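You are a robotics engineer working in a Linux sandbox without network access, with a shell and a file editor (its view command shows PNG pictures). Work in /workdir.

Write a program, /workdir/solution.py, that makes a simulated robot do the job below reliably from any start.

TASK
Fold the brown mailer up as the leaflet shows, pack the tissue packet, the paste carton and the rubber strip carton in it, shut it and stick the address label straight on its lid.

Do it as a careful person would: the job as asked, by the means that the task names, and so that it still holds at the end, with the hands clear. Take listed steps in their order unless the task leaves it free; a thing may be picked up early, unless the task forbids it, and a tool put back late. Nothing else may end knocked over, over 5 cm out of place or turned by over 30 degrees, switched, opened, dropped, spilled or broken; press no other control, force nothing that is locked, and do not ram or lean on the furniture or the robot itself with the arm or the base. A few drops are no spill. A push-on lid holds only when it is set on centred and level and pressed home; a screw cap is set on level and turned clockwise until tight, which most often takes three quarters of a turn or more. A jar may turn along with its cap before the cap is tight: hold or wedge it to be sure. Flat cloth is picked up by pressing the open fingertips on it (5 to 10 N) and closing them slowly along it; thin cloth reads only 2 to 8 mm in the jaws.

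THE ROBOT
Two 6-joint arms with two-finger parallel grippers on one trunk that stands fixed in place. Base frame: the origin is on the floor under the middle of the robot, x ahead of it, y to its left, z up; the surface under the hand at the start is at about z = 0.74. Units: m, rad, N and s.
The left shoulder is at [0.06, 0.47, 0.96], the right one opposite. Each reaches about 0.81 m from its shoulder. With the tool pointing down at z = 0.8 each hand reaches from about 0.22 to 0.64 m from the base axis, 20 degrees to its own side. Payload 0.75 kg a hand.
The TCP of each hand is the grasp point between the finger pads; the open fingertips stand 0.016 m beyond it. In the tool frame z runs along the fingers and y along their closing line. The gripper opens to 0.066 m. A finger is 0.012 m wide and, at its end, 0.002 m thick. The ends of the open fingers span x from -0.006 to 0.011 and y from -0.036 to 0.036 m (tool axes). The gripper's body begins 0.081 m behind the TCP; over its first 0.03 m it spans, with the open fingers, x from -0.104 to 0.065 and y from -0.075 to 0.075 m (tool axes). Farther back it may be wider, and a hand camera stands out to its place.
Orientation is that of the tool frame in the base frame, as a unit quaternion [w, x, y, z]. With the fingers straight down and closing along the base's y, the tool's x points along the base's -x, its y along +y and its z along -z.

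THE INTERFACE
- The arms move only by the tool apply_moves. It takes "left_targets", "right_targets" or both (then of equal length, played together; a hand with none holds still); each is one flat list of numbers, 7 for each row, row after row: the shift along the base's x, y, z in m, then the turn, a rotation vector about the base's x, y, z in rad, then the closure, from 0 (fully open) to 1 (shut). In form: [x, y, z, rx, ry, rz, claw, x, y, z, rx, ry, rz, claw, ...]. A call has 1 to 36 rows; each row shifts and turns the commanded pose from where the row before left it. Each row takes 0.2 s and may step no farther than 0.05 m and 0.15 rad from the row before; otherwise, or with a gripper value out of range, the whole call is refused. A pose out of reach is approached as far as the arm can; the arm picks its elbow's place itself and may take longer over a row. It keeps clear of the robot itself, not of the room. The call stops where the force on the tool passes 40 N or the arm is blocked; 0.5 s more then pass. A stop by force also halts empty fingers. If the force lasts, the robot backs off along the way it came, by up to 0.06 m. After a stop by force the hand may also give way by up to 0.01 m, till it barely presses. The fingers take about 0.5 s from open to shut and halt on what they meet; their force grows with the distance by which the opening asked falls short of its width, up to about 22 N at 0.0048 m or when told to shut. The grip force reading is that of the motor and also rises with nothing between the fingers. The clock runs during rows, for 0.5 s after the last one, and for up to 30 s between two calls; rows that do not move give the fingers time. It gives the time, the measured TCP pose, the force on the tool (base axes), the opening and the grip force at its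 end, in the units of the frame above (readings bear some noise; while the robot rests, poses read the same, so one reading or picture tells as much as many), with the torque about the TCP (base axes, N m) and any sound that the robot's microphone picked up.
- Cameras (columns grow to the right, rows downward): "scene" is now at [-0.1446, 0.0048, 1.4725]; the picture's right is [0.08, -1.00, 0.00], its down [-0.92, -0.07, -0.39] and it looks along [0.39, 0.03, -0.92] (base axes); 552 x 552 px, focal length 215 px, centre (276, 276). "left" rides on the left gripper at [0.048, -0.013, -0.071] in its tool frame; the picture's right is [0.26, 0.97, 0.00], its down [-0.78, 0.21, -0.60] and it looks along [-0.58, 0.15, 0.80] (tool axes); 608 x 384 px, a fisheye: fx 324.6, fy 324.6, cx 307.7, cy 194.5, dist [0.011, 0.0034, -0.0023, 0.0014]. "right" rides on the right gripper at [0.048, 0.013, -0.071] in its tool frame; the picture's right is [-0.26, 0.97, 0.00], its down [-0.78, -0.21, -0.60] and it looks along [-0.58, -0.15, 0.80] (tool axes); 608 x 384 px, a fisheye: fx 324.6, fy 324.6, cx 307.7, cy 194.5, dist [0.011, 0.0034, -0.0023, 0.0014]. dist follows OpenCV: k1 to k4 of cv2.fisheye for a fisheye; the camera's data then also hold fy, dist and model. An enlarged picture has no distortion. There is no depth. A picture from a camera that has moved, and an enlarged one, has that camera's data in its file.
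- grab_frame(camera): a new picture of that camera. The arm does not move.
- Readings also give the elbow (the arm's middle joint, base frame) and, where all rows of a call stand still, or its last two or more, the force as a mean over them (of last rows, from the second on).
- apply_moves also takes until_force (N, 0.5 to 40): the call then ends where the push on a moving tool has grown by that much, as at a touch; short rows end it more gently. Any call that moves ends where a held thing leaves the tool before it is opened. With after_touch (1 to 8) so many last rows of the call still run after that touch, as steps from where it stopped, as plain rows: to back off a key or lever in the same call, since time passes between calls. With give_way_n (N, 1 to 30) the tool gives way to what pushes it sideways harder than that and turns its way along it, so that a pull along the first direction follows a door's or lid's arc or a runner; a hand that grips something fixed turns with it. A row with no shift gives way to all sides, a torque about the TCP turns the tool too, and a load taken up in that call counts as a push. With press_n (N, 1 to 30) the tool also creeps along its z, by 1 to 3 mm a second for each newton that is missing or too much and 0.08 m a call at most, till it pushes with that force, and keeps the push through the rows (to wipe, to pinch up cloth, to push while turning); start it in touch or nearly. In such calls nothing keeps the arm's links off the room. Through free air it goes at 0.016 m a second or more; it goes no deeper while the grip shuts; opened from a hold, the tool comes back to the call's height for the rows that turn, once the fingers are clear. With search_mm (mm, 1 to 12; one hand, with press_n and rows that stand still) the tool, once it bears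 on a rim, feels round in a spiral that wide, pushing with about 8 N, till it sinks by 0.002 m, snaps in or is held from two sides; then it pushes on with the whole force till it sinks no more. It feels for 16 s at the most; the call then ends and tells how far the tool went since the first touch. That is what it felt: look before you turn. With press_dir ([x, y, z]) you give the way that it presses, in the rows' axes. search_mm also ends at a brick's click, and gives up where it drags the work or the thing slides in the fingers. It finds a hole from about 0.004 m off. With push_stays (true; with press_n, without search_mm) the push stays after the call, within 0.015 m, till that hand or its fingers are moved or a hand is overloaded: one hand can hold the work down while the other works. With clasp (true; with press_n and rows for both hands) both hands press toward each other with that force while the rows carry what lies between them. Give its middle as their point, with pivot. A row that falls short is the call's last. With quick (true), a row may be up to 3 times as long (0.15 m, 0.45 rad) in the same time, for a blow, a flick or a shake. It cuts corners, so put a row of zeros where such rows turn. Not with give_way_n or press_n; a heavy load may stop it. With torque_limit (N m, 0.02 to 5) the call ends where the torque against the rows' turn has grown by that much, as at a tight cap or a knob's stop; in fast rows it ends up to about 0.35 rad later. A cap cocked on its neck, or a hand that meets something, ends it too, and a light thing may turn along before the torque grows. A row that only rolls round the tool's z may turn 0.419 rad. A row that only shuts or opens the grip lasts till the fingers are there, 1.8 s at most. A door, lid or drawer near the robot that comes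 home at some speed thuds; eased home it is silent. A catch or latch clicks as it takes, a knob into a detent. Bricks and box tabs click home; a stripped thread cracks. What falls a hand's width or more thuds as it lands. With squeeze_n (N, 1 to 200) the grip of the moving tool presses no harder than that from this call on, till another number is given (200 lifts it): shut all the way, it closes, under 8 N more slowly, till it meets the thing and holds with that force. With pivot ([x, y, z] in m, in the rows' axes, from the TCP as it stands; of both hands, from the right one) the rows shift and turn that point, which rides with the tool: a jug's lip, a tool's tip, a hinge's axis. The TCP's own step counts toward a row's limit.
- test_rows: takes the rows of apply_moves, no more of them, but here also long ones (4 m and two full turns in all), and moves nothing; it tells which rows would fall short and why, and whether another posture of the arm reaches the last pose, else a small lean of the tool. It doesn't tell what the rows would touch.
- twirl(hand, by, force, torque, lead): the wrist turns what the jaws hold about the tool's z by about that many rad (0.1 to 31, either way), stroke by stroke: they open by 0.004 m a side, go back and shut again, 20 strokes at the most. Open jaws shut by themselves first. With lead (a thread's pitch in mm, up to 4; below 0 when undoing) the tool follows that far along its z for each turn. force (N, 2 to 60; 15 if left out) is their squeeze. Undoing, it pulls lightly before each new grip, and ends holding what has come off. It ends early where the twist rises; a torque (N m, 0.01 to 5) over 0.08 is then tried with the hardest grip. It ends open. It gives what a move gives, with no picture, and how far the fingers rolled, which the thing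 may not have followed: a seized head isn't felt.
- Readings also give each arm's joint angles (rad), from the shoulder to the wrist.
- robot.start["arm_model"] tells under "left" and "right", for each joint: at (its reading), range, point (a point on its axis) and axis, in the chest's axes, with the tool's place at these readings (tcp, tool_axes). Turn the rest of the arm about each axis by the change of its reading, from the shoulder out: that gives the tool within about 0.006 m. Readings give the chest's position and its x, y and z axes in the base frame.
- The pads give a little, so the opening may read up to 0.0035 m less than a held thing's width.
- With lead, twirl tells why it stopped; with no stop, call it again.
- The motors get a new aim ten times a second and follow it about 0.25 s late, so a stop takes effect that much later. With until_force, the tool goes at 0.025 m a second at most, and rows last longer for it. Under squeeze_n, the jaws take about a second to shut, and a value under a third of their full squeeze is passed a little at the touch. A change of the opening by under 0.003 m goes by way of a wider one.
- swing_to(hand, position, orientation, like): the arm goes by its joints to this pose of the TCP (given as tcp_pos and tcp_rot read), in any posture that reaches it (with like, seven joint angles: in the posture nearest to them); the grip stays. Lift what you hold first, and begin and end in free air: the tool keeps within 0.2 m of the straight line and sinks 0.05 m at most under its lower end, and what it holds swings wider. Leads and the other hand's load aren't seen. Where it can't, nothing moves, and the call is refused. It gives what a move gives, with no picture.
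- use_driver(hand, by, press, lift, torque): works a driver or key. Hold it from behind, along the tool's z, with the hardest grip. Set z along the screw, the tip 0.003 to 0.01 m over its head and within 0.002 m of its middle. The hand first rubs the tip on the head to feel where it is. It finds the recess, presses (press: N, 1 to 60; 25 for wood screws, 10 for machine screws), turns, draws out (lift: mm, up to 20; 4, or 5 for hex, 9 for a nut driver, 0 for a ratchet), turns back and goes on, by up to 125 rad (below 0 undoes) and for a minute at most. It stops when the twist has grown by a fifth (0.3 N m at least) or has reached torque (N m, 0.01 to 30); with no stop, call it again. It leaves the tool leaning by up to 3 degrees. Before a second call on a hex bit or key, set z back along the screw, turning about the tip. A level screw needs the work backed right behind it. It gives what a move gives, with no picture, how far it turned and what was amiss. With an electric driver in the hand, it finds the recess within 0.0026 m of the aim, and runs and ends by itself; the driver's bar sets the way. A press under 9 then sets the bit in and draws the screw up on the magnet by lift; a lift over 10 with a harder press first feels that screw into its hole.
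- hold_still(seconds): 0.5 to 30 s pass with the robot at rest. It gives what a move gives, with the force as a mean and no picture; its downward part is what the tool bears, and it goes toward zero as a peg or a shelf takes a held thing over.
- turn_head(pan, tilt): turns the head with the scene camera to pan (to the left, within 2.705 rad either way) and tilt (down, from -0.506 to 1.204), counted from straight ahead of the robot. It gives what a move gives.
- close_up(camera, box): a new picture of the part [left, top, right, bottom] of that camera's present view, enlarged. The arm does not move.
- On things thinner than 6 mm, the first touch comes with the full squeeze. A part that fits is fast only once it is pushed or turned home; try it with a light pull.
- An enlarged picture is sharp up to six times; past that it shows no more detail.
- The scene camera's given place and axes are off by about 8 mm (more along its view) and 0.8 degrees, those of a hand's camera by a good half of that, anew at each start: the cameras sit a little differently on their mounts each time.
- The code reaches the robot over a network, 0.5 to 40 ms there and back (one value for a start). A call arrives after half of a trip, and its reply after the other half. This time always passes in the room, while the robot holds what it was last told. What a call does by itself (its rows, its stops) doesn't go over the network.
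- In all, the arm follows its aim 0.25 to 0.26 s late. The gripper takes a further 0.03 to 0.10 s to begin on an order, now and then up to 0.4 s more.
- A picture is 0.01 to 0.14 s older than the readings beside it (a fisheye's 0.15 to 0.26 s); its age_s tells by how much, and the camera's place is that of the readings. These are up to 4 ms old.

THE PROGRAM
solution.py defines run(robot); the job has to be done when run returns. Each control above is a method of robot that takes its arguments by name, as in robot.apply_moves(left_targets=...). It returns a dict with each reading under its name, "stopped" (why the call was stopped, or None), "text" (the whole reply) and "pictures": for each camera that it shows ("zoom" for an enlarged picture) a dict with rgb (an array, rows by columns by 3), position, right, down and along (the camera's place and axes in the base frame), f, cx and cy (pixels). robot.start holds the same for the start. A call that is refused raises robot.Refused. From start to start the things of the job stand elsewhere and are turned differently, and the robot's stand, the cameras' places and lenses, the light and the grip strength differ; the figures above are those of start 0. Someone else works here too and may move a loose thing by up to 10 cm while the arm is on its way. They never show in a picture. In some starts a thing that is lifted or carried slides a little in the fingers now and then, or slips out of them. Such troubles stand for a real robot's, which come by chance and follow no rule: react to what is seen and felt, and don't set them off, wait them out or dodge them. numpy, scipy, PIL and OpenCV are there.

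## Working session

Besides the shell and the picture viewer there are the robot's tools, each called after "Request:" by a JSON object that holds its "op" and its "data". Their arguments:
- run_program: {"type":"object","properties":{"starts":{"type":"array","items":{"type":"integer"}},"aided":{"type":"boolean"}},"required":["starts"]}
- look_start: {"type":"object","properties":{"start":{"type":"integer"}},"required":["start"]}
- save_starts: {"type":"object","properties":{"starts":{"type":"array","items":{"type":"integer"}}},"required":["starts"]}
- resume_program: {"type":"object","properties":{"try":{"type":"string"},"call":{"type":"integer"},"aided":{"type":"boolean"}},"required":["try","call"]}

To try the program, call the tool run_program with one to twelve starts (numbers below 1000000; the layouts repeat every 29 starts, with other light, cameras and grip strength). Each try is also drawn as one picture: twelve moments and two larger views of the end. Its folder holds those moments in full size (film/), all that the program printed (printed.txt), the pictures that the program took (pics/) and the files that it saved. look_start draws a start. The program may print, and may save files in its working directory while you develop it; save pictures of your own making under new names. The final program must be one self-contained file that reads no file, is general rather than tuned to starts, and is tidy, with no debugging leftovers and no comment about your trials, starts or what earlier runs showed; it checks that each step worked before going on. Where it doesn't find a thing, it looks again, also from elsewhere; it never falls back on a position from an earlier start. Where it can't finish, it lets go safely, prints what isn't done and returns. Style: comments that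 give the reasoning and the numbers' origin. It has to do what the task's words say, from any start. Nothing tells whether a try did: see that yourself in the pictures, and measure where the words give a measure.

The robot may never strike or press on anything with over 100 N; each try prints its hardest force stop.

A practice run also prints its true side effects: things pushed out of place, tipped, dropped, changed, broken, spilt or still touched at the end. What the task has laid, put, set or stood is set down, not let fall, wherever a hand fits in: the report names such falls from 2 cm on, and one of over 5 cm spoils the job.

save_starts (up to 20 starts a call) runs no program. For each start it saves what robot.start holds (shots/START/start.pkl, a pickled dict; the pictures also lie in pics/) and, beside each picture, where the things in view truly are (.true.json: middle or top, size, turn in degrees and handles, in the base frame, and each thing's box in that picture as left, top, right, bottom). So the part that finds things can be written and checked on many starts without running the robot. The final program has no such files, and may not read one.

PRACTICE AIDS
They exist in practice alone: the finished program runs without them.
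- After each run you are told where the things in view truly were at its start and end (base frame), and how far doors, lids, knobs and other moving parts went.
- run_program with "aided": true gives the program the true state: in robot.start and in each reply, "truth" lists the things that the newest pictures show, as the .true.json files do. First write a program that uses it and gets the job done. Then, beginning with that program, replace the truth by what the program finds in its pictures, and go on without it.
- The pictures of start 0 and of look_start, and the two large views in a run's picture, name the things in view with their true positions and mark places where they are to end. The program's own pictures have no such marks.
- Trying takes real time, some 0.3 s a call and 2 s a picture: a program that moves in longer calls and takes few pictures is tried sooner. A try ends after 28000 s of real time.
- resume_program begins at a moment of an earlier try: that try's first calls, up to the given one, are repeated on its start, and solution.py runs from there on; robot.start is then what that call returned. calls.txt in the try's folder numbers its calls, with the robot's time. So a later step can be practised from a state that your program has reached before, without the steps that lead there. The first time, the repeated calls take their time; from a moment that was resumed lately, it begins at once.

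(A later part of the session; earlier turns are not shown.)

```bash
cd /workdir; cat runs/092_start3/printed.txt | cut -c1-200 | head -70; ls runs/092_start3/ | head -50; cat src/c_mailer.py; cat src/d_space.py
```

```text
 L281 lo=47 (395 25 0)  
283 l[143 45 163] w0 F[4 -4 -4]  F=91 B=72 lw=16 rfe=91 rbe=90 box[1 1 1]
285 l[143 45 160] w0 F[1 -1 0] 
287 l[22 48 180] w0 F[-4 2 1]  F=92 B=93 Lid=7 Tk=7 rw=-11 tilt2
       F=92 B=93 Lid=7 Tk=7 lw=16 rw=-11 lp[32 107] tp[22 153] box[1 2 1] tilt2
289 l[27 47 179] w0 F[-2 0 1]  Tk=4 rw=-6 box[0 2 1] tilt3
       F=92 B=93 Lid=6 Tk=4 lw=16 rw=-6 lp[33 107] tp[24 153] box[0 2 1] tilt3
291 l[88 46 217] w0 F[-2 1 1]  F=90 B=87 Lid=2 Tk=2
       F=90 B=87 Lid=2 Tk=2 rw=-5 rp[53 104] tp[53 151] box[0 3 1]
293 l[-122 405 219] w0 F[-4 2 6] 
 L295 B=87 (395 28 1)  
297 l[-24 184 42] w0 F[-2 2 4]  lfe=91 lbe=87 lo=45 box[0 1 0]
299 l[-24 183 47] w0 F[2 -1 -3] 
301 l[-20 129 97] w0 F[2 -3 -1]  lo=71 lt=4 li=4 lw=38 B=77
       F=90 B=77 lw=38 lp[69 102] box[0 1 0]
303 l[-12 86 96] w27 F[1 -1 -2]  lbe=90 lo=90 lt=18 li=13 lw=43 B=65
       F=90 B=65 lw=43 lp[89 95] box[0 1 0]
305 l[-4 74 63] w49 F[4 -1 -4]  lt=68
       F=90 B=65 lw=43 lp[89 95] box[0 1 0]
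307 l[3 74 35] w45 F[5 -1 -1]  lo=88 lt=92 li=35
       F=90 B=65 lw=43 lp[89 95] box[0 1 0]
   STOP 309 row 15 (left hand): the held thing left the tool; the comma
     in ['roll_side', 'fold_side'] l[5 86 22] w14 F[4 -9 -3]
311 l[7 83 20] w20 F[1 -1 -2]  lo=90 lt=79 li=87
       F=90 B=66 box[1 1 0]
   STOP 313 row 5 (left hand): the held thing left the tool; the comman
     in ['roll_side', 'fold_side'] l[6 88 19] w12 F[7 -11 -5]
315 l[7 88 19] w12 F[-2 0 0]  lt=70 li=109 box[1 2 0]
       F=90 B=66 lw=43 lp[88 96] box[1 2 0]
   SOUND 318 heard: click
 L323 B=67 lw=44 lo=89 (396 28 -0)  
<left 325>The mailer is folded, packed, shut and labelled.
331 r[85 -69 33] w0 F[2 7 2]  B=69 lt=80 li=99 rw=-2 box[6 6 5] tilt2
332 r[85 -68 33] w0 F[1 5 2]  box[7 7 5] tilt2
333 r[85 -67 33] w0 F[-1 2 0]  tilt2
334 r[85 -67 34] w0 F[-1 2 0]  tilt2
335 r[74 -68 48] w0 F[-5 3 -2]  B=72 rw=-4 box[5 7 5] tilt10
       F=91 B=72 rw=-4 rp[60 119] box[5 7 5] tilt10
336 r[64 -73 50] w0 F[-7 8 -4]  rw=-7 box[1 3 2] tilt11
       F=91 B=72 rw=-7 rp[58 122] box[1 3 2] tilt11
338 r[56 -79 55] w0 F[-1 -9 5]  lt=76 li=104 box[-1 2 0] tilt13
 L342 B=72 lw=38 (393 36 -2)  
calls.txt
ck_left.pkl
d_282_look.pkl
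d_296_look.pkl
d_324_look.pkl
d_343_look.pkl
film
film.png
pics
printed.txt
s_00_284.png
s_01_286.png
s_02_288.png
s_03_290.png
s_04_292.png
s_05_294.png
s_06_298.png
s_07_300.png
s_08_302.png
s_09_304.png
s_10_306.png
s_11_308.png
s_12_312.png
s_13_316.png
solution.py


# ---------------------------------------------------------------- the mailer's panels

def mailer_panels():
    """name: (parent, a point on its crease, the crease's axis, outline), all on the flat blank in mm."""
    across = lambda x0, x1, y: [(x0, -y), (x1, -y), (x1, y), (x0, y)]
    panels = {
        "floor": (None, None, None, across(-47.5, 47.5, 93)),
        "front": ("floor", (-47.5, 0), (0, 1), across(-104.6, -47.5, 90)),
        "back": ("floor", (47.5, 0), (0, -1), across(47.5, 105.6, 90)),
        "lid": ("back", (105.6, 0), (0, -1), across(105.6, 197, 82)),
        "tuck": ("lid", (197, 0), (0, -1), [(197, -77.4), (228, -77.4), (243, -70), (250, -55), (250, 55), (243, 70),
                                            (228, 77.4), (197, 77.4)])}
    ear = [(50.5, 90), (102.9, 90), (102, 108), (87.3, 133.1), (54.2, 133.1)]
    wing = [(108, 82), (190.3, 82), (173.2, 130.7), (147.2, 130.7), (131, 119.3), (122, 110.9), (115.5, 103), (110, 92)]
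    for name, s in (("left", 1), ("right", -1)):
        for part, parent, y, outline in (
                ("front ear", "front", 90, [(-x, y) for x, y in ear]), ("back ear", "back", 90, ear), ("wing", "lid", 82, wing),
                ("outer", "floor", 93, [(-48.8, 93), (48.8, 93), (48.8, 151), (-48.8, 151)]),
                ("top", name + " outer", 151, [(-47, 151), (47, 151), (47, 158), (-47, 158)]),
                ("inner", name + " top", 158, [(-44.8, 158), (44.8, 158), (41.8, 213.7), (-41.8, 213.7)])):
            panels[f"{name} {part}"] = parent, (0, y * s), (s, 0), [(x, y * s) for x, y in outline]
    return panels


PANELS = mailer_panels()


def folded(panel, angles):
    """Rotation and shift (mm) that carry a panel from the flat blank to where these angles (degrees) put it."""
    parent, on_crease, axis, _ = PANELS[panel]
    if parent is None:
        return np.eye(3), np.zeros(3)
    R, t = folded(parent, angles)
    p, bend = np.r_[on_crease, CARD / 2], turn(np.r_[axis, 0] * rad(angles.get(panel, 0)))
    return R @ bend, t + R @ (p - bend @ p)


def on_panel(panel, angles, points):
    R, t = folded(panel, angles)
    return np.asarray(points, float) @ R.T + t


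# ---------------------------------------------------------------- the other things (mm)

GOODS = {"tissue packet": (120, 30, 16), "paste carton": (84, 26, 18), "rubber strip carton": (52, 40, 16)}
LABEL = (45, 76)
LABEL_Z = 75  # on its feeder


def footprint(name, frame):
    """Points along the outline of one of the goods."""
    along = np.linspace(-0.5, 0.5, 9)
    return frame(np.array([p for a in along for b in (-0.5, 0.5) for p in ([a, b, 0], [b, a, 0])]) * GOODS[name])


def apart(name, frame, points):
    """How far (mm) points lie outside a thing's outline."""
    return (abs(frame.local(points)) - np.array(GOODS[name]) / 2)[:, :2].max(1)


# ---------------------------------------------------------------- free moves

def hand_balls(side, gap):
    """Balls (x, y, z, radius in tool axes) that cover fingers, rail, wrist and both cameras."""
    balls = [(x, s * (gap / MM / 2 + y), z, r) for s in (1, -1) for x, y, z, r in (
        (3.5, 1, 12, 5), (2.5, 4, 2, 8), (1, 8, -14, 13), (0, 13, -34, 19), (0, 16, -58, 23))]
    balls += [(-2, y, -86, 20) for y in range(-60, 61, 20)] + [(0, 0, z, 34) for z in (-145, -175, -205)]
    balls += [(-14, 0, -112, 32), (-52, 0, -122, 22), (-88, 0, -117, 33), (52, -13 * side, -82, 14), (32, -13 * side, -86, 10)]
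    return np.array(balls) * MM


def arm_balls(side, q, balls):
    tcp, R, _, at = forward(side, q)
    forearm = np.linspace(at[3], at[2], 7)[1:]
    return np.r_[tcp + balls[:, :3] @ R.T, forearm], np.r_[balls[:, 3], [0.036] * 6]


class Room:
    """What a hand must keep clear of, as convex slabs: axes, origin, outline and half thickness."""

    def __init__(self, slabs, balls):
        self.balls = balls
        self.axes, self.origin, self.half = (np.array([s[k] for s in slabs]) for k in (0, 1, 3))
        self.sides = np.array([np.resize(half_planes(s[2]), (8, 3)) for s in slabs])

    def clearance(self, centres, radii):
        local = (centres - self.origin[:, None]) @ self.axes / MM
        beside = (local[..., :2] @ self.sides[..., :2].transpose(0, 2, 1) + self.sides[:, None, :, 2]).max(-1)
        apart = np.hypot(np.maximum(beside, 0), np.maximum(abs(local[..., 2]) - self.half[:, None], 0)) * MM
        other = np.linalg.norm(centres - self.balls[0][:, None], axis=-1) - self.balls[1][:, None]
        return (np.minimum(apart.min(0), other.min(0)) - radii).min()


class Mover(Rig):
    """Moves through free air that go round the mailer, the feeder, the leaflet and the other arm."""

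    def __init__(self, robot):
        super().__init__(robot)
        self.blank = None      # where the blank lay at first
        self.box = None        # where the mailer's floor is now
        self.leaflet = None    # frame at the leaflet's foot
        self.angles = dict.fromkeys(CREASES, 0)     # how far each crease is folded, in degrees
        self.seen = dict(self.angles)               # the same, as the last look had it
        self.locked = {1: False, -1: False}     # whether that side's tab has clicked into its slot
        self.goods = {}        # frames of the goods that lie outside the mailer
        self.label = None      # frame under the label while it is on its feeder

    def other(self, arm):
        return self.left if arm is self.right else self.right

    def room(self, arm, mailer=True):
        B, slabs = self.box, []
        for name, (_, _, _, outline) in PANELS.items() if mailer else ():
            R, t = folded(name, self.angles)
            slabs.append((B.axes @ R, B(R @ [0, 0, CARD / 2] + t), outline, CARD / 2))
        # Blocks (frame, x, y, top): the bench, the feeder behind its label, the goods.
        feeder = self.label or Frame(*self.blank(70, -320, 0)[:2])
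        blocks = [(self.blank, (-900, 900), (-900, 900), 0), (feeder, (-22, 115), (-52, 52), 80)]
        blocks += [(at, *(np.outer(GOODS[name][:2], [-0.5, 0.5])), 20) for name, at in self.goods.items() if name != self.carried]
        for frame, (x0, x1), (y0, y1), top in blocks:
            slabs.append((frame.axes, frame(0, 0, top - 200), [(x0, y0), (x1, y0), (x1, y1), (x0, y1)], 200))
        # The leaflet leans back from its foot by a quarter of its height.
        foot = self.leaflet or Frame(*self.blank(275, 0, 0)[:2])
        slabs.append((foot.axes @ Ry(rad(-76)), foot(50, 0, 0), [(-20, -330), (300, -330), (300, 330), (-20, 330)], 48))
        slabs.append((np.eye(3), np.array([0, 0, PLATFORM_Z - 0.11]), [(-300, -900), (172, -900), (172, 900), (-300, 900)], 100))
        other = self.other(arm)
        return Room(slabs, arm_balls(other.side, other.q + other.offset, hand_balls(other.side, other.gap)))

    def leeway(self, arm, tip, axes, gap):
        """How far the arm stays from everything in this pose."""
        q = arm.joints(tip, axes)
        return -1 if q is None else self.room(arm).clearance(*arm_balls(arm.side, q + arm.offset, hand_balls(arm.side, gap)))

    def pick(self, arm, choices, poses):
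        """The first of the choices whose poses(choice) suit the arm and leave the hand's body clear, or else the best."""
        room, body, best = self.room(arm), hand_balls(arm.side, 0)[10:], (-np.inf, None)
        for choice in choices:
            rating = 0.35
            for tip, axes, *_ in poses(choice):
                rating = min(rating, arm.ease(tip, axes))
                if rating > 0:
                    # The balls stand some 4 mm proud of the hand.
                    rating = min(rating, 0.3 + 25 * room.clearance(*arm_balls(arm.side, arm.joints(tip, axes) + arm.offset, body)))
            if rating >= 0.35:
                return choice
            if rating > best[0]:
                best = rating, choice
        return best[1]

    def route(self, arm, start, end, balls):
        """Corners (joint angles) of a clear way: straight if it can be, else by one or two places drawn at random."""
        room = self.room(arm)
        clearance = lambda q: room.clearance(*arm_balls(arm.side, q + arm.offset, balls))
        length = lambda a, b: np.linalg.norm((a - b) * [0.55, 0.5, 0.4, 0.15, 0.22, 0.12])
        ends = [(q, clearance(q) - 0.002) for q in (start, end)]

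        def clear(a, b):
            n = int(length(a, b) / 0.008) + 2
            for k in np.argsort(np.arange(n) * 0.618 % 1)[::-1]:
                q = a + (b - a) * k / (n - 1)
                # 15 mm covers the corners that the arm cuts; less will do close to a tight start or end.
                if clearance(q) < min(0.015, *(c + 0.2 * length(q, e) for e, c in ends)):
                    return False
            return True

        if clear(start, end):
            return [start, end]
        random, trees = np.random.default_rng(0), ([[start]], [[end]])
        for k in range(600):
            near, far = trees[k % 2], trees[1 - k % 2]
            branch = near[random.integers(len(near)) if k > 60 else 0]
            tcp, R = forward(arm.side, branch[-1])[:2]
            step = random.normal(size=3) * 0.05 + (EZ * random.random() - R[:, 2] * random.random()) * 0.1
            q = inverse(arm.side, tcp + step, R, branch[-1])
            if q is None:
                continue
            q[3:] += (far[0][0] - q)[3:] * random.random() ** 3
            if np.any(q < JOINT_LOW) or np.any(q > JOINT_HIGH) or q[4] < 0.35 or not clear(branch[-1], q):
                continue
            near.append(branch + [q])
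            for other in sorted(far, key=lambda b: length(b[-1], q) + 0.05 * len(b))[:3]:
                if clear(q, other[-1]):
                    way = near[-1] + other[::-1]
                    return way[::-1] if k % 2 else way
        raise Failed(f"no clear way for the {arm.name} hand")

    def travel(self, arm, tip, axes, gap=None, carries=()):
        """A path to this pose that touches nothing on the way; `carries` are more balls in tool axes."""
        gap = arm.gap if gap is None else gap
        end = arm.joints(tip, axes)
        if end is None:
            raise Failed(f"the {arm.name} hand can't reach {np.round(tip, 3)}")
        way = self.route(arm, arm.goal_q, end, np.array([*hand_balls(arm.side, max(gap, arm.gap)), *carries]))
        path = Path(arm)
        for a, b in zip(way, way[1:]):
            poses = [forward(arm.side, q + arm.offset)[:2] for q in np.linspace(a, b, 41)]
            cost = np.cumsum([0] + [max(np.linalg.norm(p[0] - o[0]) / 0.032, np.linalg.norm(rotvec(p[1] @ o[1].T)) / 0.125,
                                        abs(b - a).max() / 40 / 0.2) for o, p in zip(poses, poses[1:])])
            for k in np.interp(np.linspace(0, cost[-1], int(cost[-1]) + 2)[1:], cost, np.linspace(0, 1, 41)):
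                tcp, R = forward(arm.side, a + (b - a) * k + arm.offset)[:2]
                path.to(tcp + R @ TIP, R, gap, push=0, steps=1)
            path.wait(1)
        return path

    def park(self, *arms):
        """Hands up and out to their own sides, where they hide nothing from the head."""
        for arm in arms or self.arms:
            tip = np.array([0.27, 0.43 * arm.side, 0.97])
            if np.linalg.norm(arm.goal - tip) > 0.01:
                self.play(self.travel(arm, tip, Rx(rad(-15 * arm.side)) @ DOWN), free=True)
```

```bash
cd /workdir; cat src/f_fold.py src/k_job.py
```

```text
# ---------------------------------------------------------------- folding

WORK_X = 0.39  # nearer than this, the robot's own platform leaves no room for the hands before the mailer
HOLD = 11      # N on the card; with the joints' friction, 18 N would read as 40 N and stop the robot


class Folder(Watcher):

    def hold(self, arm, *choices, gap=0, z=CARD, force=HOLD):
        """Press the fingertips on card at height z, at the first (x, y, axes) that suits the arm."""
        B = self.box
        x, y, axes = self.pick(arm, choices, lambda c: [(B(c[0], c[1], z + 2), B.axes @ c[2])])
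        axes, low = B.axes @ axes, z + corner_drop(axes)
        self.go(self.travel(arm, B(x, y, low + 10) - axes[:, 2] * 0.035, axes, gap).to(B(x, y, low + 5)))
        self.play(Path(arm).to(B(x, y, low - 0.5), speed=0.02).to(push=-EZ * force))

    def let_go(self, arm, back=0.04):
        self.play(Path(arm).to(push=0).by(-arm.goal_axes[:, 2] * back, speed=0.06), free=True)

    def catch_edge(self, arm, edge, out, axes, gap, force):
        """Set one fingertip on the mat beyond a flat panel's edge and press its pad against that edge.

        It must meet the edge while it still bears on the mat, or it rides over the thin card.
        """
        B = self.box
        inward, outer = -B.axes @ out, finger(axes, gap, B.axes @ out)
        start = B(edge + out * 6 + EZ * corner_drop(axes)) - outer
        self.go(self.travel(arm, start + EZ * 0.03, axes, gap).to(start + EZ * 0.006))
        self.play(Path(arm).to(start - EZ * MM, speed=0.015).to(push=-EZ * 3))
        start[2] = arm.pose()[0][2]
        self.play(Path(arm).to(start + inward * 0.008, push=inward * 3 - EZ * 3.5, speed=0.012))
        for _ in range(4):
            was = (arm.pose()[0] - start) @ inward
            self.play(Path(arm).to(start + inward * was, push=inward * force - EZ * 3.5, steps=3))
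            if (arm.pose()[0] - start) @ inward < was + 0.7 * MM:
                break
        return arm.pose()[0] + outer, outer

    def crease_flat_panel(self, arm, panel, edge, out, axes, top, follow, force=5.5, gap=0.034):
        """Bend a flat panel up by its edge to `top` degrees, so that a finger fits under it afterward.

        Only friction (0.65) lifts the edge, and only while the pad is within 30 degrees of square
        to it, so the hand turns by `follow` of the panel's angle. False if the edge slipped off.
        """
        B, edge, out = self.box, np.r_[edge, 0], unit([*out, 0])
        met, outer = self.catch_edge(arm, edge, out, B.axes @ axes, gap, force)
        self.play(Path(arm).to(met - outer, push=B.axes @ out * -force - EZ * 0.5, steps=4))
        given, held = 0, True
        for angles in np.array_split(np.linspace(0, top, int(top / 2.5) + 1), [1, 4, 8, 13]):
            path = Path(arm)
            for angle in angles:
                R, t = folded(panel, {panel: angle})
                spin, inward = B.axes @ turn(rotvec(R) * follow) @ B.axes.T, -B.axes @ R @ out
                path.to(met + B.axes @ (R @ edge + t - edge) * MM - spin @ outer + inward * given, spin @ B.axes @ axes,
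                        push=B.axes @ R @ EZ * min(angle / 15, 1) * force * 0.3 + inward * force, steps=1)
            self.play(path)
            # What the card and the arms give is taken up, to keep the push; a jump means a slip.
            gave = -arm.error() @ inward
            given += gave
            held = gave < force * 0.6 * MM
            if not held:
                break
        self.angles[panel] = max(0, angle - 20)
        self.play(Path(arm).wait(8 * held).by(-inward * 0.012, push=0, speed=0.04))
        return held

    def wedge_under(self, arm, start, end, axes, gap, force=2):
        """Slide the lower fingertip along the mat, under a raised flap and on under the panel that bears it."""
        B, axes = self.box, self.box.axes @ axes
        lower, way = finger(axes, gap, -EZ), unit(B(*end, 0) - B(*start, 0))
        self.go(self.travel(arm, B(*start, 35) - lower - way * 0.01, axes, gap).to(B(*start, 7) - lower))
        self.play(Path(arm).to(B(*start, 0) - lower, speed=0.015).to(push=-EZ * 3))
        z = B.local(arm.pose()[0] + lower)[2]
        self.play(Path(arm).to(B(*end, z) - lower, push=way * force * 2 - EZ * 2, speed=0.02))

    def roles(self):
        """Side, working hand and holding hand: the arm nearer to the mailer does the folding."""
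        return (1, self.left, self.right) if self.blank.origin[1] > 0.01 else (-1, self.right, self.left)

    def sweep(self, arm, pose, start, end, step=2.5, loaded=True):
        """Move along pose(angle), which gives tip, axes, gap and push."""
        path = Path(arm)
        for angle in np.linspace(start, end, int(abs(end - start) / step) + 2):
            tip, axes, gap, push = pose(angle)
            path.to(tip, axes, gap, push * loaded, steps=1)
        self.play(path)

    def dwell(self, seconds):
        """A crease goes on setting for some seconds."""
        self.take(self.robot.hold_still(seconds=seconds))

    def crease_wing(self):
        s, hand, holder = self.roles()
        B = self.box
        self.hold(holder, *[(x, -s * y, side_on(-s, ahead, pitch)) for x, y, ahead, pitch in (
            (140, 45, 58, 52), (140, 55, 70, 60), (140, 55, 20, 42), (118, 70, 20, 42), (118, 72, 30, 50))])
        out, toward = hand.choose([(10, 30), (12, 36), (10, 20), (15, 40)],
                                  lambda c: [(B(158, 106 * s, z), leaning(s, c[0] - turned, c[1])) for z, turned in ((4, 0), (25, 20))])
        self.crease_flat_panel(hand, hand.name + " wing", (158, 130.7 * s), (0, s), leaning(s, out, toward), 36, 0.55)
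        self.let_go(holder, 0.02)

    def hold_floor(self):
        s, _, holder = self.roles()
        self.hold(holder, *[(x, -s * y, side_on(-s, ahead, pitch)) for pitch in (38, 46) for x, y, ahead in ((-10, 58, 0), (25, 68, -2))])

    def raise_back(self):
        """Get a finger under the lid by way of its wing, and turn lid and back wall over like a page."""
        s, hand, holder = self.roles()
        self.hold_floor()
        slant = lambda ahead, out, roll: Rz(rad(ahead * s)) @ leaning(s, out) @ Rz(rad(180 + max(roll, 14) * s))
        ahead = hand.choose([0, 8, 16], lambda a: [(self.box(150, y * s, 20), slant(a, 47, 0)) for y in (48, 120)])

        def fork(angle, gap=0.06, y=68):
            # The hand rolls with the lid, which keeps the lower finger's pad flat on it.
            B, (R, t) = self.box, folded("back", {"back": angle})
            axes = B.axes @ slant(np.interp(angle, [40, 80], [ahead, 0]), np.interp(angle, [20, 80], [47, 68]), angle)
            x = np.interp(angle, [20, 80], [140, 170])
            return B(R @ [x, y * s, 0] + t) - finger(axes, gap, -R @ EZ), axes, gap, B.axes @ R @ EZ * min(2.5, angle / 8)

        def pinch(angle):
            # Past upright the hand also presses the crease on the mat, so that it needs no holding hand.
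            B, (R, t) = self.box, folded("back", {"back": angle})
            # At the end it lags the lid, to keep its rail off the mat, and stays square to the robot, to spare its wrist.
            axes = Rz(B.yaw * np.interp(angle, [110, 150], [1, 0])) @ Ry(rad(90 - np.interp(angle, [0, 130, 150], [0, 130, 143]))) @ slant(0, 68, 90)
            return B(R @ [170, 68 * s, CARD / 2] + t), axes, 0, B.axes @ R @ [-np.interp(angle, [100, 135], [7, 3]), 0, 2]

        self.wedge_under(hand, (150, 137 * s), (140, 68 * s), slant(ahead, 47, 0), 0.06)
        self.sweep(hand, fork, 5, 86)
        if self.box.origin[0] < WORK_X - 0.008:
            self.dwell(3)
            self.sweep(hand, fork, 86, 44, 6, loaded=False)
            self.angles["back"] = 44
            self.play(Path(hand).to(*fork(44, 0.003, 85)[:3], speed=0.06).to(gap=0).wait(2))
            self.let_go(holder)
            shift = EX * (WORK_X - self.box.origin[0])
            self.play(Path(hand).by(shift + EZ * 0.002, speed=0.05))
            self.box = Frame(*(self.box.origin + shift)[:2], self.box.yaw)
            self.play(Path(hand).to(*fork(42)[:3], speed=0.06))
            self.look(holder)
            self.hold_floor()
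            self.sweep(hand, fork, 42, 86)
        self.play(Path(hand).to(*fork(86, 0.003), speed=0.06).to(*pinch(86)[:3]).wait(2).to(push=pinch(86)[3]))
        self.angles["back"] = 86
        self.let_go(holder, 0.03)
        self.park(holder)
        self.sweep(hand, pinch, 86, 150)
        self.dwell(10)
        self.sweep(hand, pinch, 150, 110, 4)
        self.sweep(hand, pinch, 110, 90, 4, loaded=False)
        self.angles["back"] = 90
        self.play(Path(hand).to(gap=0.05).wait(2).by([0, 0.055 * s, 0.06]), free=True)

    def under_front(self, angle, y, out):
        """The working hand's pose and push with one finger under the front wall, leaning `out` degrees aside."""
        B, s, gap = self.box, self.roles()[0], np.interp(angle, [90, 140], [OPENING, 0.025])
        axes = B.axes @ Ry(rad(-np.interp(angle, [60, 146], [24, 33]))) @ leaning(s, out, 0, -90)
        R, t = folded("front", {"front": angle})
        # At first the pad bears the wall's edge 10 mm from its tip; later the tip bears on the wall.
        tip = B(R @ [-93.6, y * s, -2] + t) if angle > 60 else B(R @ [-104.6, y * s, 0] + t + [5, 0, -9])
        way = B.axes @ (R @ EZ + EX * np.interp(angle, [20, 70], [0.8, 0]))
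        return tip - finger(axes, gap, -EX), axes, gap, way * np.clip((angle - self.angles["front"]) / 5, 0, 3.5 + angle / 100)

    def rock_back(self, arm):
        """Tip the mailer back with a finger on its lid: the crease gives 10 degrees, then the floor rises by as many."""
        B, s, back = self.box, arm.side, self.angles["back"]
        lid = lambda turned: B(on_panel("lid", {**self.angles, "back": back - turned}, [165, 60 * s, CARD + 3]))
        axes = arm.choose([B.axes @ side_on(s, a, p) for a, p in ((45, 35), (35, 35), (60, 45))], lambda R: [(lid(-12), R), (lid(20), R)])
        self.go(self.travel(arm, lid(-12), axes, 0), within=0.002)
        self.play(Path(arm).to(lid(5), speed=0.04).to(lid(20), speed=0.03))
        self.angles["back"] = back - 10
        return Path(arm).to(lid(0), speed=0.03)

    def raise_front(self):
        """Rock the blank back, slip a fingertip under the front edge, and bend the wall well past upright."""
        B, (s, hand, holder) = self.box, self.roles()
        self.angles["front"] = 0
        # Near the holding hand the push turns the mailer least; the wall's middle has a thumb notch, 26 mm wide.
        y, out = self.pick(hand, [(y, out) for y in (-42, -26, 26) for out in (14, 3, 20, 26)], lambda c: [self.under_front(f, *c) for f in (0, 90, 151)])
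        pose = lambda angle: self.under_front(angle, y, out)
        axes = pose(0)[1]
        outer, low = finger(axes, OPENING, -EX), corner_drop(axes)
        self.go(self.travel(hand, B(-110, y * s, low + 25) - outer, axes, OPENING).to(B(-110, y * s, low + 1.5) - outer))
        release = self.rock_back(holder)
        self.play(Path(hand).to(B(-95.5, y * s, low + 1.5) - outer, speed=0.03))
        self.play(release, free=True)
        self.hold(holder, *[(10, -s * 74, side_on(-s, -3, pitch)) for pitch in (35, 42)])
        self.sweep(hand, pose, 12, 151)
        self.dwell(10)
        self.sweep(hand, pose, 151, 80, 6, loaded=False)
        self.angles["front"] = 90
        self.play(Path(hand).by(-axes[:, 2] * 0.04), free=True)
        self.let_go(holder)


# ---------------------------------------------------------------- the job

TRIES = 7     # of each step; some take three goes when all is well


class Job(Labeller):

    def get_clear(self):
        """After a mishap: end all pushes, let go of all but the label, and draw the hands straight back out of the card."""
        self.carried = self.carried if self.carried == "label" else None
        low = [arm for arm in self.arms if arm.pose()[0][2] < 0.95]
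        # The hand that holds the mailer down is the last to go.
        low.sort(key=lambda arm: arm.gap < 0.001 < arm.width)
        for arm in self.arms:
            arm.let_be()
        with suppress(Failed):
            self.play(*[Path(arm).wait(2) for arm in self.arms])
        for arm in low:
            arm.let_be()
            axes, room, body = arm.goal_axes, self.room(arm, mailer=False), hand_balls(arm.side, 0)[10:]
            tips = [arm.goal - axes[:, 2] * back + EZ * up for back in (0.1, 0.08, 0.06, 0.04, 0) for up in (0.01, 0.04)]
            tips = [tip for tip in tips if arm.ease(tip, axes) > 0.05
                    and room.clearance(*arm_balls(arm.side, arm.joints(tip, axes) + arm.offset, body)) > 0]
            gap = min(OPENING, arm.width + 0.03) if arm.width > arm.gap + 0.001 and not self.carried else arm.gap
            with suppress(Failed):
                self.play(Path(arm).to(gap=gap).wait(2).to(tips[0] if tips else arm.goal + EZ * 0.04, speed=0.06))
            arm.let_be()

    def get_to_know(self):
        self.calibrate()
        self.find_leaflet()
        self.find_label()

    def turn_back_up(self):
        if self.angles[self.roles()[1].name + " wing"] > 10 or self.angles["back"] > 8:
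            self.raise_back()
        else:
            self.crease_wing()

    def plan(self):
        """The steps in the leaflet's order: what each is called, how to tell that it is done, and how to do it."""
        angle = lambda panel: self.angles[panel]
        shut = "shutting the lid", lambda: self.lid() > 86, self.shut_lid
        return [
            ("finding the things", lambda: self.label is not None, self.get_to_know),
            ("moving the goods out of the way", lambda: not self.in_the_way(self.find_goods()), self.set_aside),
            ("folding the back wall up", lambda: angle("back") > 65, self.turn_back_up),
            ("folding the front wall up", lambda: angle("front") > 70, self.raise_front),
            *((f"folding the {arm.name} ears in", lambda s=arm.side: not self.open_ears(s), partial(self.fold_ears, arm.side)) for arm in self.arms),
            *((f"folding the {arm.name} side wall", lambda arm=arm: self.locked[arm.side] and angle(arm.name + " outer") > 75,
               partial(self.fold_side, arm.side)) for arm in self.arms),
            ("packing the goods", lambda: not self.find_goods(), self.pack_next),
            ("folding the lid's tuck and wings", lambda: angle("tuck") > 45 and not self.open_wings(), self.fold_flaps),
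            shut,
            ("sticking the label on", self.labelled, self.stick_label),
            shut]

    def achieve(self, what, done, step):
        """Do a step, look, and do it again for as long as the look shows it undone."""
        for _ in range(TRIES):
            if done():
                return
            try:
                step()
            except Failed as mishap:
                print(f"{what}: {mishap}")
                self.get_clear()
            if self.head is not None:
                self.look()
        if not done():
            raise Failed(f"{what} didn't succeed")

    def work(self, steps):
        for k, step in enumerate(steps):
            try:
                self.achieve(*step)
            except (Failed, self.robot.Refused) as reason:
                self.get_clear()
                with suppress(Failed):
                    self.park()
                print(f"Gave up: {reason}. Not done:", "; ".join(dict.fromkeys(what for what, _, _ in steps[k:])))
                return
        print("The mailer is folded, packed, shut and labelled.")


def run(robot):
    job = Job(robot)
    job.work(job.plan())
```

```bash
cd /workdir; python - <<'E'
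from PIL import Image
fs=['runs/092_start3/s_%s.png'%k for k in('06_298','07_300','08_302','09_304')]
ims=[Image.open(f) for f in fs]; print(ims[0].size)
W=Image.new('RGB',(1100,1100))
for i,m in enumerate(ims): W.paste(m.resize((550,550)),((i%2)*550,(i//2)*550))
W.save('my/a.png')
E
cat src/a_motion.py | sed -n 1,140p
```

```text
(552, 552)
import re
from contextlib import suppress
from functools import partial

import numpy as np
import cv2
from scipy.ndimage import map_coordinates
from scipy.spatial.transform import Rotation
from scipy.stats import theilslopes

MM = 1e-3
rad = np.radians
EX, EY, EZ = np.eye(3)


class Failed(Exception):
    """A step that could not be done; the text says which."""


class Blocked(Failed):
    """A hand met something; the step may be tried again after a new look."""


def Rx(a):
    c, s = np.cos(a), np.sin(a)
    return np.array([[1, 0, 0], [0, c, -s], [0, s, c]])


def Ry(a):
    c, s = np.cos(a), np.sin(a)
    return np.array([[c, 0, s], [0, 1, 0], [-s, 0, c]])


def Rz(a):
    c, s = np.cos(a), np.sin(a)
    return np.array([[c, -s, 0], [s, c, 0], [0, 0, 1]])


def rotvec(R):
    return Rotation.from_matrix(R).as_rotvec()


def turn(v):
    return cv2.Rodrigues(np.asarray(v, float))[0]


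def unit(v):
    v = np.asarray(v, float)
    return v / np.linalg.norm(v)


def wrap(a):
    return (a + np.pi) % (2 * np.pi) - np.pi


def aim(z, y):
    """Tool axes with the fingers along z, closing along y as nearly as can be."""
    z = unit(z)
    y = unit(np.asarray(y, float) - z * np.dot(y, z))
    return np.column_stack([np.cross(y, z), y, z])


def point(z, top):
    """Tool axes with the fingers along z and the bulky camera bracket (-x) toward `top`."""
    return aim(z, np.cross(top, z))


# ---------------------------------------------------------------- the arms

DOWN = np.diag([-1.0, 1.0, -1.0])
# Link lengths, from robot.start["arm_model"].
UPPER, UPPER_LEAN, FORE, HAND = np.hypot(0.06, 0.3), np.arctan2(0.06, 0.3), 0.2997, 0.1997
WRIST_TO_TOOL = np.array([[0, 0, 1.0], [0, 1, 0], [-1, 0, 0]])
JOINT_LOW = np.array([-3.0, -1.75, 0.30, -2.9, -1.76, -2.9])
JOINT_HIGH = np.array([3.0, 1.16, 3.0, 2.9, 2.12, 2.9])
OPENING = 0.066
# Middle of the shut fingers' end, in tool axes. All hand paths are paths of this point.
TIP = np.array([3.5, 0, 16]) * MM
# From slow sweeps: how far each joint's aim leads it per N m of torque read, the middle of the
# torque readings between which it sticks, and the lead that its friction takes (rad). At the
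# shoulder that is 20 mm of dead way in height each time it reverses.
GIVE = np.array([7.5, 8.0, 3.9, 20, 12, 20]) * 1e-3
MID_TORQUE = np.array([0, 0.75, 0.15, 0, 0, 0])
WIND_UP = np.array([3.0, 20, 6.5, 2, 4.2, 1.5]) * 1e-3
ROW_TIME = 0.2
# Corners of the gripper's rail, camera bracket and wrist (tool axes). By test_rows they must stay
# ahead of x = 0.177 wherever they are lower than the top of the robot's own platform.
BULK = np.array([[x, y * s, z] for s in (1, -1) for x, y, z in (
    (-20, 75, -74), (17, 75, -74), (-20, 75, -97), (17, 75, -97), (-36, 60, -96), (29, 60, -96), (-105, 21, -96),
    (-115, 21, -118), (-73, 21, -137), (-22, 33, -135), (22, 33, -135), (-22, 33, -180), (22, 33, -180))]) * MM
PLATFORM_X, PLATFORM_Z = 0.177, 0.9


def leaning(side, out, toward=0, roll=0):
    """Tool axes with the hand leaning `out` to that side and `toward` the robot, rolled first (degrees)."""
    return Rx(rad(-out * side)) @ Ry(rad(-toward)) @ Rz(rad(roll * side)) @ DOWN


def side_on(side, ahead, pitch):
    """Tool axes from that side, bracket up: pointing inward, `ahead` of that and `pitch` down (degrees)."""
    a, p = rad(ahead), rad(pitch)
    return point([np.cos(p) * np.sin(a), -side * np.cos(p) * np.cos(a), -np.sin(p)], EZ)


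def corner_drop(axes):
    """How far (mm) the lowest corner of a 10 by 2 mm fingertip lies under its middle."""
    return abs(axes[2, 0]) * 5 + abs(axes[2, 1]) * 2


def finger(axes, gap, toward):
    """From the point between the fingertips to the inner edge of the one that lies more `toward`."""
    return axes[:, 1] * gap / 2 * np.sign(axes[:, 1] @ toward)


def closure(gap):
    return float(np.clip(1 - gap / OPENING, 0, 1))


def shoulder(side):
    return np.array([0.06, 0.47 * side, 0.96])


def forward(side, q):
    """TCP, tool axes, and the axis and a point of each joint."""
    S = shoulder(side)
    R1 = Rz(q[0])
    E = S + R1 @ Ry(q[1]) @ [0.06, 0, 0.3]
    R3 = R1 @ Ry(q[1] + q[2] - np.pi / 2)
    W = E + R3[:, 0] * FORE
    R4 = R3 @ Rx(q[3])
    R5 = R4 @ Ry(q[4])
    R6 = R5 @ Rx(q[5])
    axes = np.array([EZ, R1[:, 1], R1[:, 1], R3[:, 0], R4[:, 1], R5[:, 0]])
    return W + R6[:, 0] * HAND, R6 @ WRIST_TO_TOOL, axes, np.array([S, S, E, W, W, W])


def inverse(side, tcp, R, near=None):
    """Joint angles for a TCP pose, on the wrist's branch nearest to `near`; None out of reach."""
    w = tcp - R[:, 2] * HAND - shoulder(side)
    d = np.linalg.norm(w)
```

View /workdir/my/a.png

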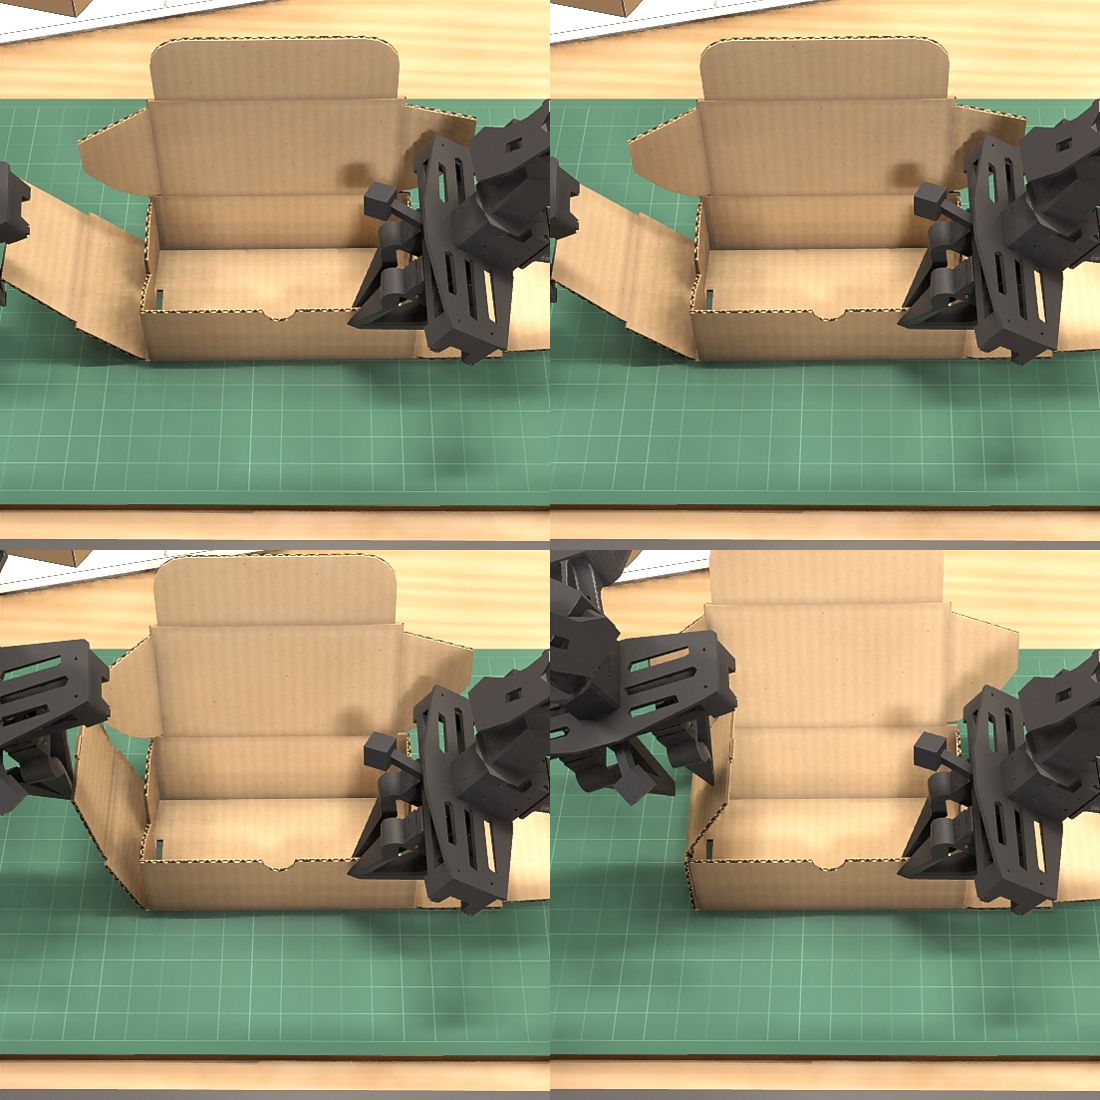

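```bash
cd /workdir; cat src/h_pack.py; grep -h -A1 "<left" runs/091_start{5,8,14,1,15}/printed.txt | cut -c1-160; grep -h -B1 "<right" runs/091_start{5,8,14,1,15}/printed.txt | cut -c1-160
```

```text
# ---------------------------------------------------------------- packing

# name: its place in the mailer (x, y in mm), whether the jaws span its length, and how far the hand
# leans toward the robot there to fit between front wall and lid. The places leave 6 mm between the
# goods and to where wings and tuck come down.
PLACES = {"tissue packet": ((27, 0), False, 26),
          "paste carton": ((-4, 28), False, 13),
          "rubber strip carton": ((-16, -45), True, 5)}
# The fingertips' height on each (mm); those on the last one must stay above its neighbour.
GRIP_Z = {"tissue packet": 6, "paste carton": 6, "rubber strip carton": 9}
CLEAR_Y = 255  # mm left of the blank's middle: the side flap's 214, and room for a finger at its end


class Packer(Builder):

    def room_for_fingers(self, name, axes, gap):
        """How far (mm) the open fingers stay from the other goods when they take this one."""
        at = self.goods[name]
        fingers = at.origin + np.array([axes @ [x * MM, s * (gap / 2 + 0.008), 0] for s in (1, -1) for x in (-9, 9)])
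        return min([30] + [apart(other, frame, fingers).min() for other, frame in self.goods.items() if other != name])

    def plan_move(self, name, places):
        """Hand poses to take a thing and set it down at the first of the (frame, tilt, height, lengthwise) that suits."""
        at, size = self.goods[name], GOODS[name]

        def poses(choice):
            (to, tilt, height, lengthwise), half, turned, lean = choice
            grasp = Rz(rad(90 * lengthwise + half)) @ Ry(rad(lean)) @ DOWN
            # In the mailer the hand has no room to lean across its length; a thing that was taken so is put in tilted.
            there = tilt @ to.axes @ Rz(rad(turned + 90 * lengthwise + half)) @ Ry(rad(0 if height and lengthwise else lean)) @ DOWN
            low = GRIP_Z[name] + corner_drop(grasp)
            # It goes in along the hand's own slant, which keeps its rail off the tuck's edge.
            down, slant = to(0, 0, height or low + 0.5), tilt @ EZ * (0.08 if height else 0.044)
            # The camera sees the whole thing from 30 mm to its own side.
            return [(at(0, 0, 65) + at.axes @ grasp[:, 0] * 0.03, at.axes @ grasp), (at(0, 0, low), at.axes @ grasp),
                    (down + slant, there), (down, there)]

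        free = lambda lengthwise: self.room_for_fingers(name, at.axes @ Rz(rad(90 * lengthwise)), size[1 - lengthwise] * MM + 0.012) > 0
        choice = self.pick(self.left, [(place, half, turned, lean) for place in sorted(places, key=lambda place: not free(place[3]))
                                       for lean in (0, 15, -15, 26, -26) for half in (0, 180) for turned in (0, 180)], poses)
        return poses(choice), size[1 - choice[0][3]] * MM

    def move_thing(self, name, places):
        hand = self.left
        for _ in range(4):
            (view, grip, over, down), width = self.plan_move(name, places)
            self.go(self.travel(hand, *view, OPENING), within=0.003)
            # It may have been moved meanwhile; if only a little, the hand can go on from here.
            was = self.goods[name]
            self.spot(name)
            at = self.goods[name]
            if np.linalg.norm(at.origin - was.origin) < 0.012 and abs(wrap(at.yaw - was.yaw)) < 0.15:
                break
        else:
            raise Failed(f"the {name} doesn't stay in one place")
        tip, axes = at(was.local(grip[0])), at.axes @ was.axes.T @ grip[1]
        gap = min(OPENING, width + 0.01 + np.clip(self.room_for_fingers(name, axes, width + 0.01), 0, 7) * 2 * MM)
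        self.go(Path(hand).to(tip + EZ * 0.02, axes, gap))
        self.go(Path(hand).to(tip, speed=0.05), within=0.0015)
        self.play(Path(hand).to(gap=width - 0.002, steps=5).to(gap=width - 0.008).wait(2).by(EZ * 0.02, speed=0.05), free=True)
        self.carried = name
        self.check_grip(width)
        balls = [[*(TIP + axes.T @ at.axes @ [x * MM, 0, 0]), 0.016] for x in np.linspace(-0.4, 0.4, 5) * GOODS[name][0]]
        try:
            self.go(self.travel(hand, *over, carries=balls), within=0.0015)
            self.check_grip(width)
            self.go(Path(hand).to(*down, speed=0.05), within=0.002)
        except Failed:
            # Whatever is still in the fingers goes back to where it came from.
            self.check_grip(width)
            hand.let_be()
            self.play(Path(hand).to(over[0] if np.linalg.norm(hand.goal - down[0]) < 0.08 else hand.goal + EZ * 0.02, speed=0.06))
            self.play(self.travel(hand, tip + EZ * 0.03, axes, carries=balls).to(tip + EZ * MM, speed=0.04))
            raise
        self.carried = None
        self.play(Path(hand).to(gap=width + 0.004, steps=2).wait(4).to(over[0], speed=0.07), free=True)

    def check_grip(self, width):
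        # The pads' give makes the opening read up to 3.5 mm less than the thing's width.
        if not width - 0.0055 < self.left.width < width + 0.004:
            raise Blocked("it isn't in the fingers")

    def in_the_way(self, goods):
        return [name for name, at in goods.items() if self.blank.local(footprint(name, at))[:, 1].min() < CLEAR_Y]

    def set_aside(self):
        """Move a thing that lies where the flaps and hands must go to a free part of the mat."""
        name, spots = self.in_the_way(self.goods)[0], []
        for x in range(-80, 231, 15):
            for y in range(280, 411, 15):
                for yaw in (0, np.pi / 2):
                    to = Frame(*self.blank(x, y, 0)[:2], self.blank.yaw + yaw)
                    edge = footprint(name, to)
                    low, high = self.blank.local(edge).min(0), self.blank.local(edge).max(0)
                    if low[0] > -100 and high[0] < 245 and low[1] > CLEAR_Y + 8 and high[1] < 425 and to.origin[0] > 0.3:
                        room = min([32] + [apart(other, frame, edge).min() for other, frame in self.goods.items() if other != name])
                        spots.append((np.linalg.norm(to.origin - self.goods[name].origin) - room * 0.03, to))
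        spots.sort(key=lambda spot: spot[0])
        self.move_thing(name, [(to, np.eye(3), 0, lengthwise) for _, to in spots[:12:3] for lengthwise in (False, True)[:1 + (GOODS[name][0] < 55)]])

    def pack_next(self):
        if self.set_right():
            return
        name = min(self.goods, key=list(PLACES).index)
        B, (place, lengthwise, toward) = self.box, PLACES[name]
        tilt = B.axes @ Rx(rad(-8 * lengthwise)) @ Ry(rad(-toward)) @ B.axes.T
        # Any lower, the fingers' thick parts would meet the walls; the things sink the last 12 mm.
        self.move_thing(name, [(Frame(*B(*place, 0)[:2], B.yaw + np.pi / 2), tilt, 21 + 6 * lengthwise, lengthwise)])
<left 240> L253 rfe=87 ro=48 (397 17 0)  
   SOUND 260 heard: click
--
<left 243> L259 rfe=98 ro=48 (395 16 0)  
   STOP 264 row 32 (right hand): the held thing left the tool; the comm
--
<left 206> L220 rfe=97 ro=47 (397 16 0)  
   SOUND 228 heard: click
--
<left 240> L252 rfe=86 ro=47 (397 16 0)  
   STOP 258 row 31 (right hand): the held thing left the tool; the comm
--
<left 245> L258 F=92 rfe=88 ro=47 (395 16 0)  
   SOUND 264 heard: click
 L268 ro=89 (368 14 0)  
<right 270> L294  (367 14 0)  
--
 L276 ro=89 (370 15 1)  
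<right 278>packing the goods: it isn't in the fingers
--
 L237 F=91 ro=89 (370 15 -0)  
<right 239> L259  (370 15 -0)  
--
 L272 ro=89 (369 13 -0)  
<right 274> L291  (370 13 0)  
--
 L271 ro=89 (368 13 0)  
<right 273> L296  (369 13 0)  
```

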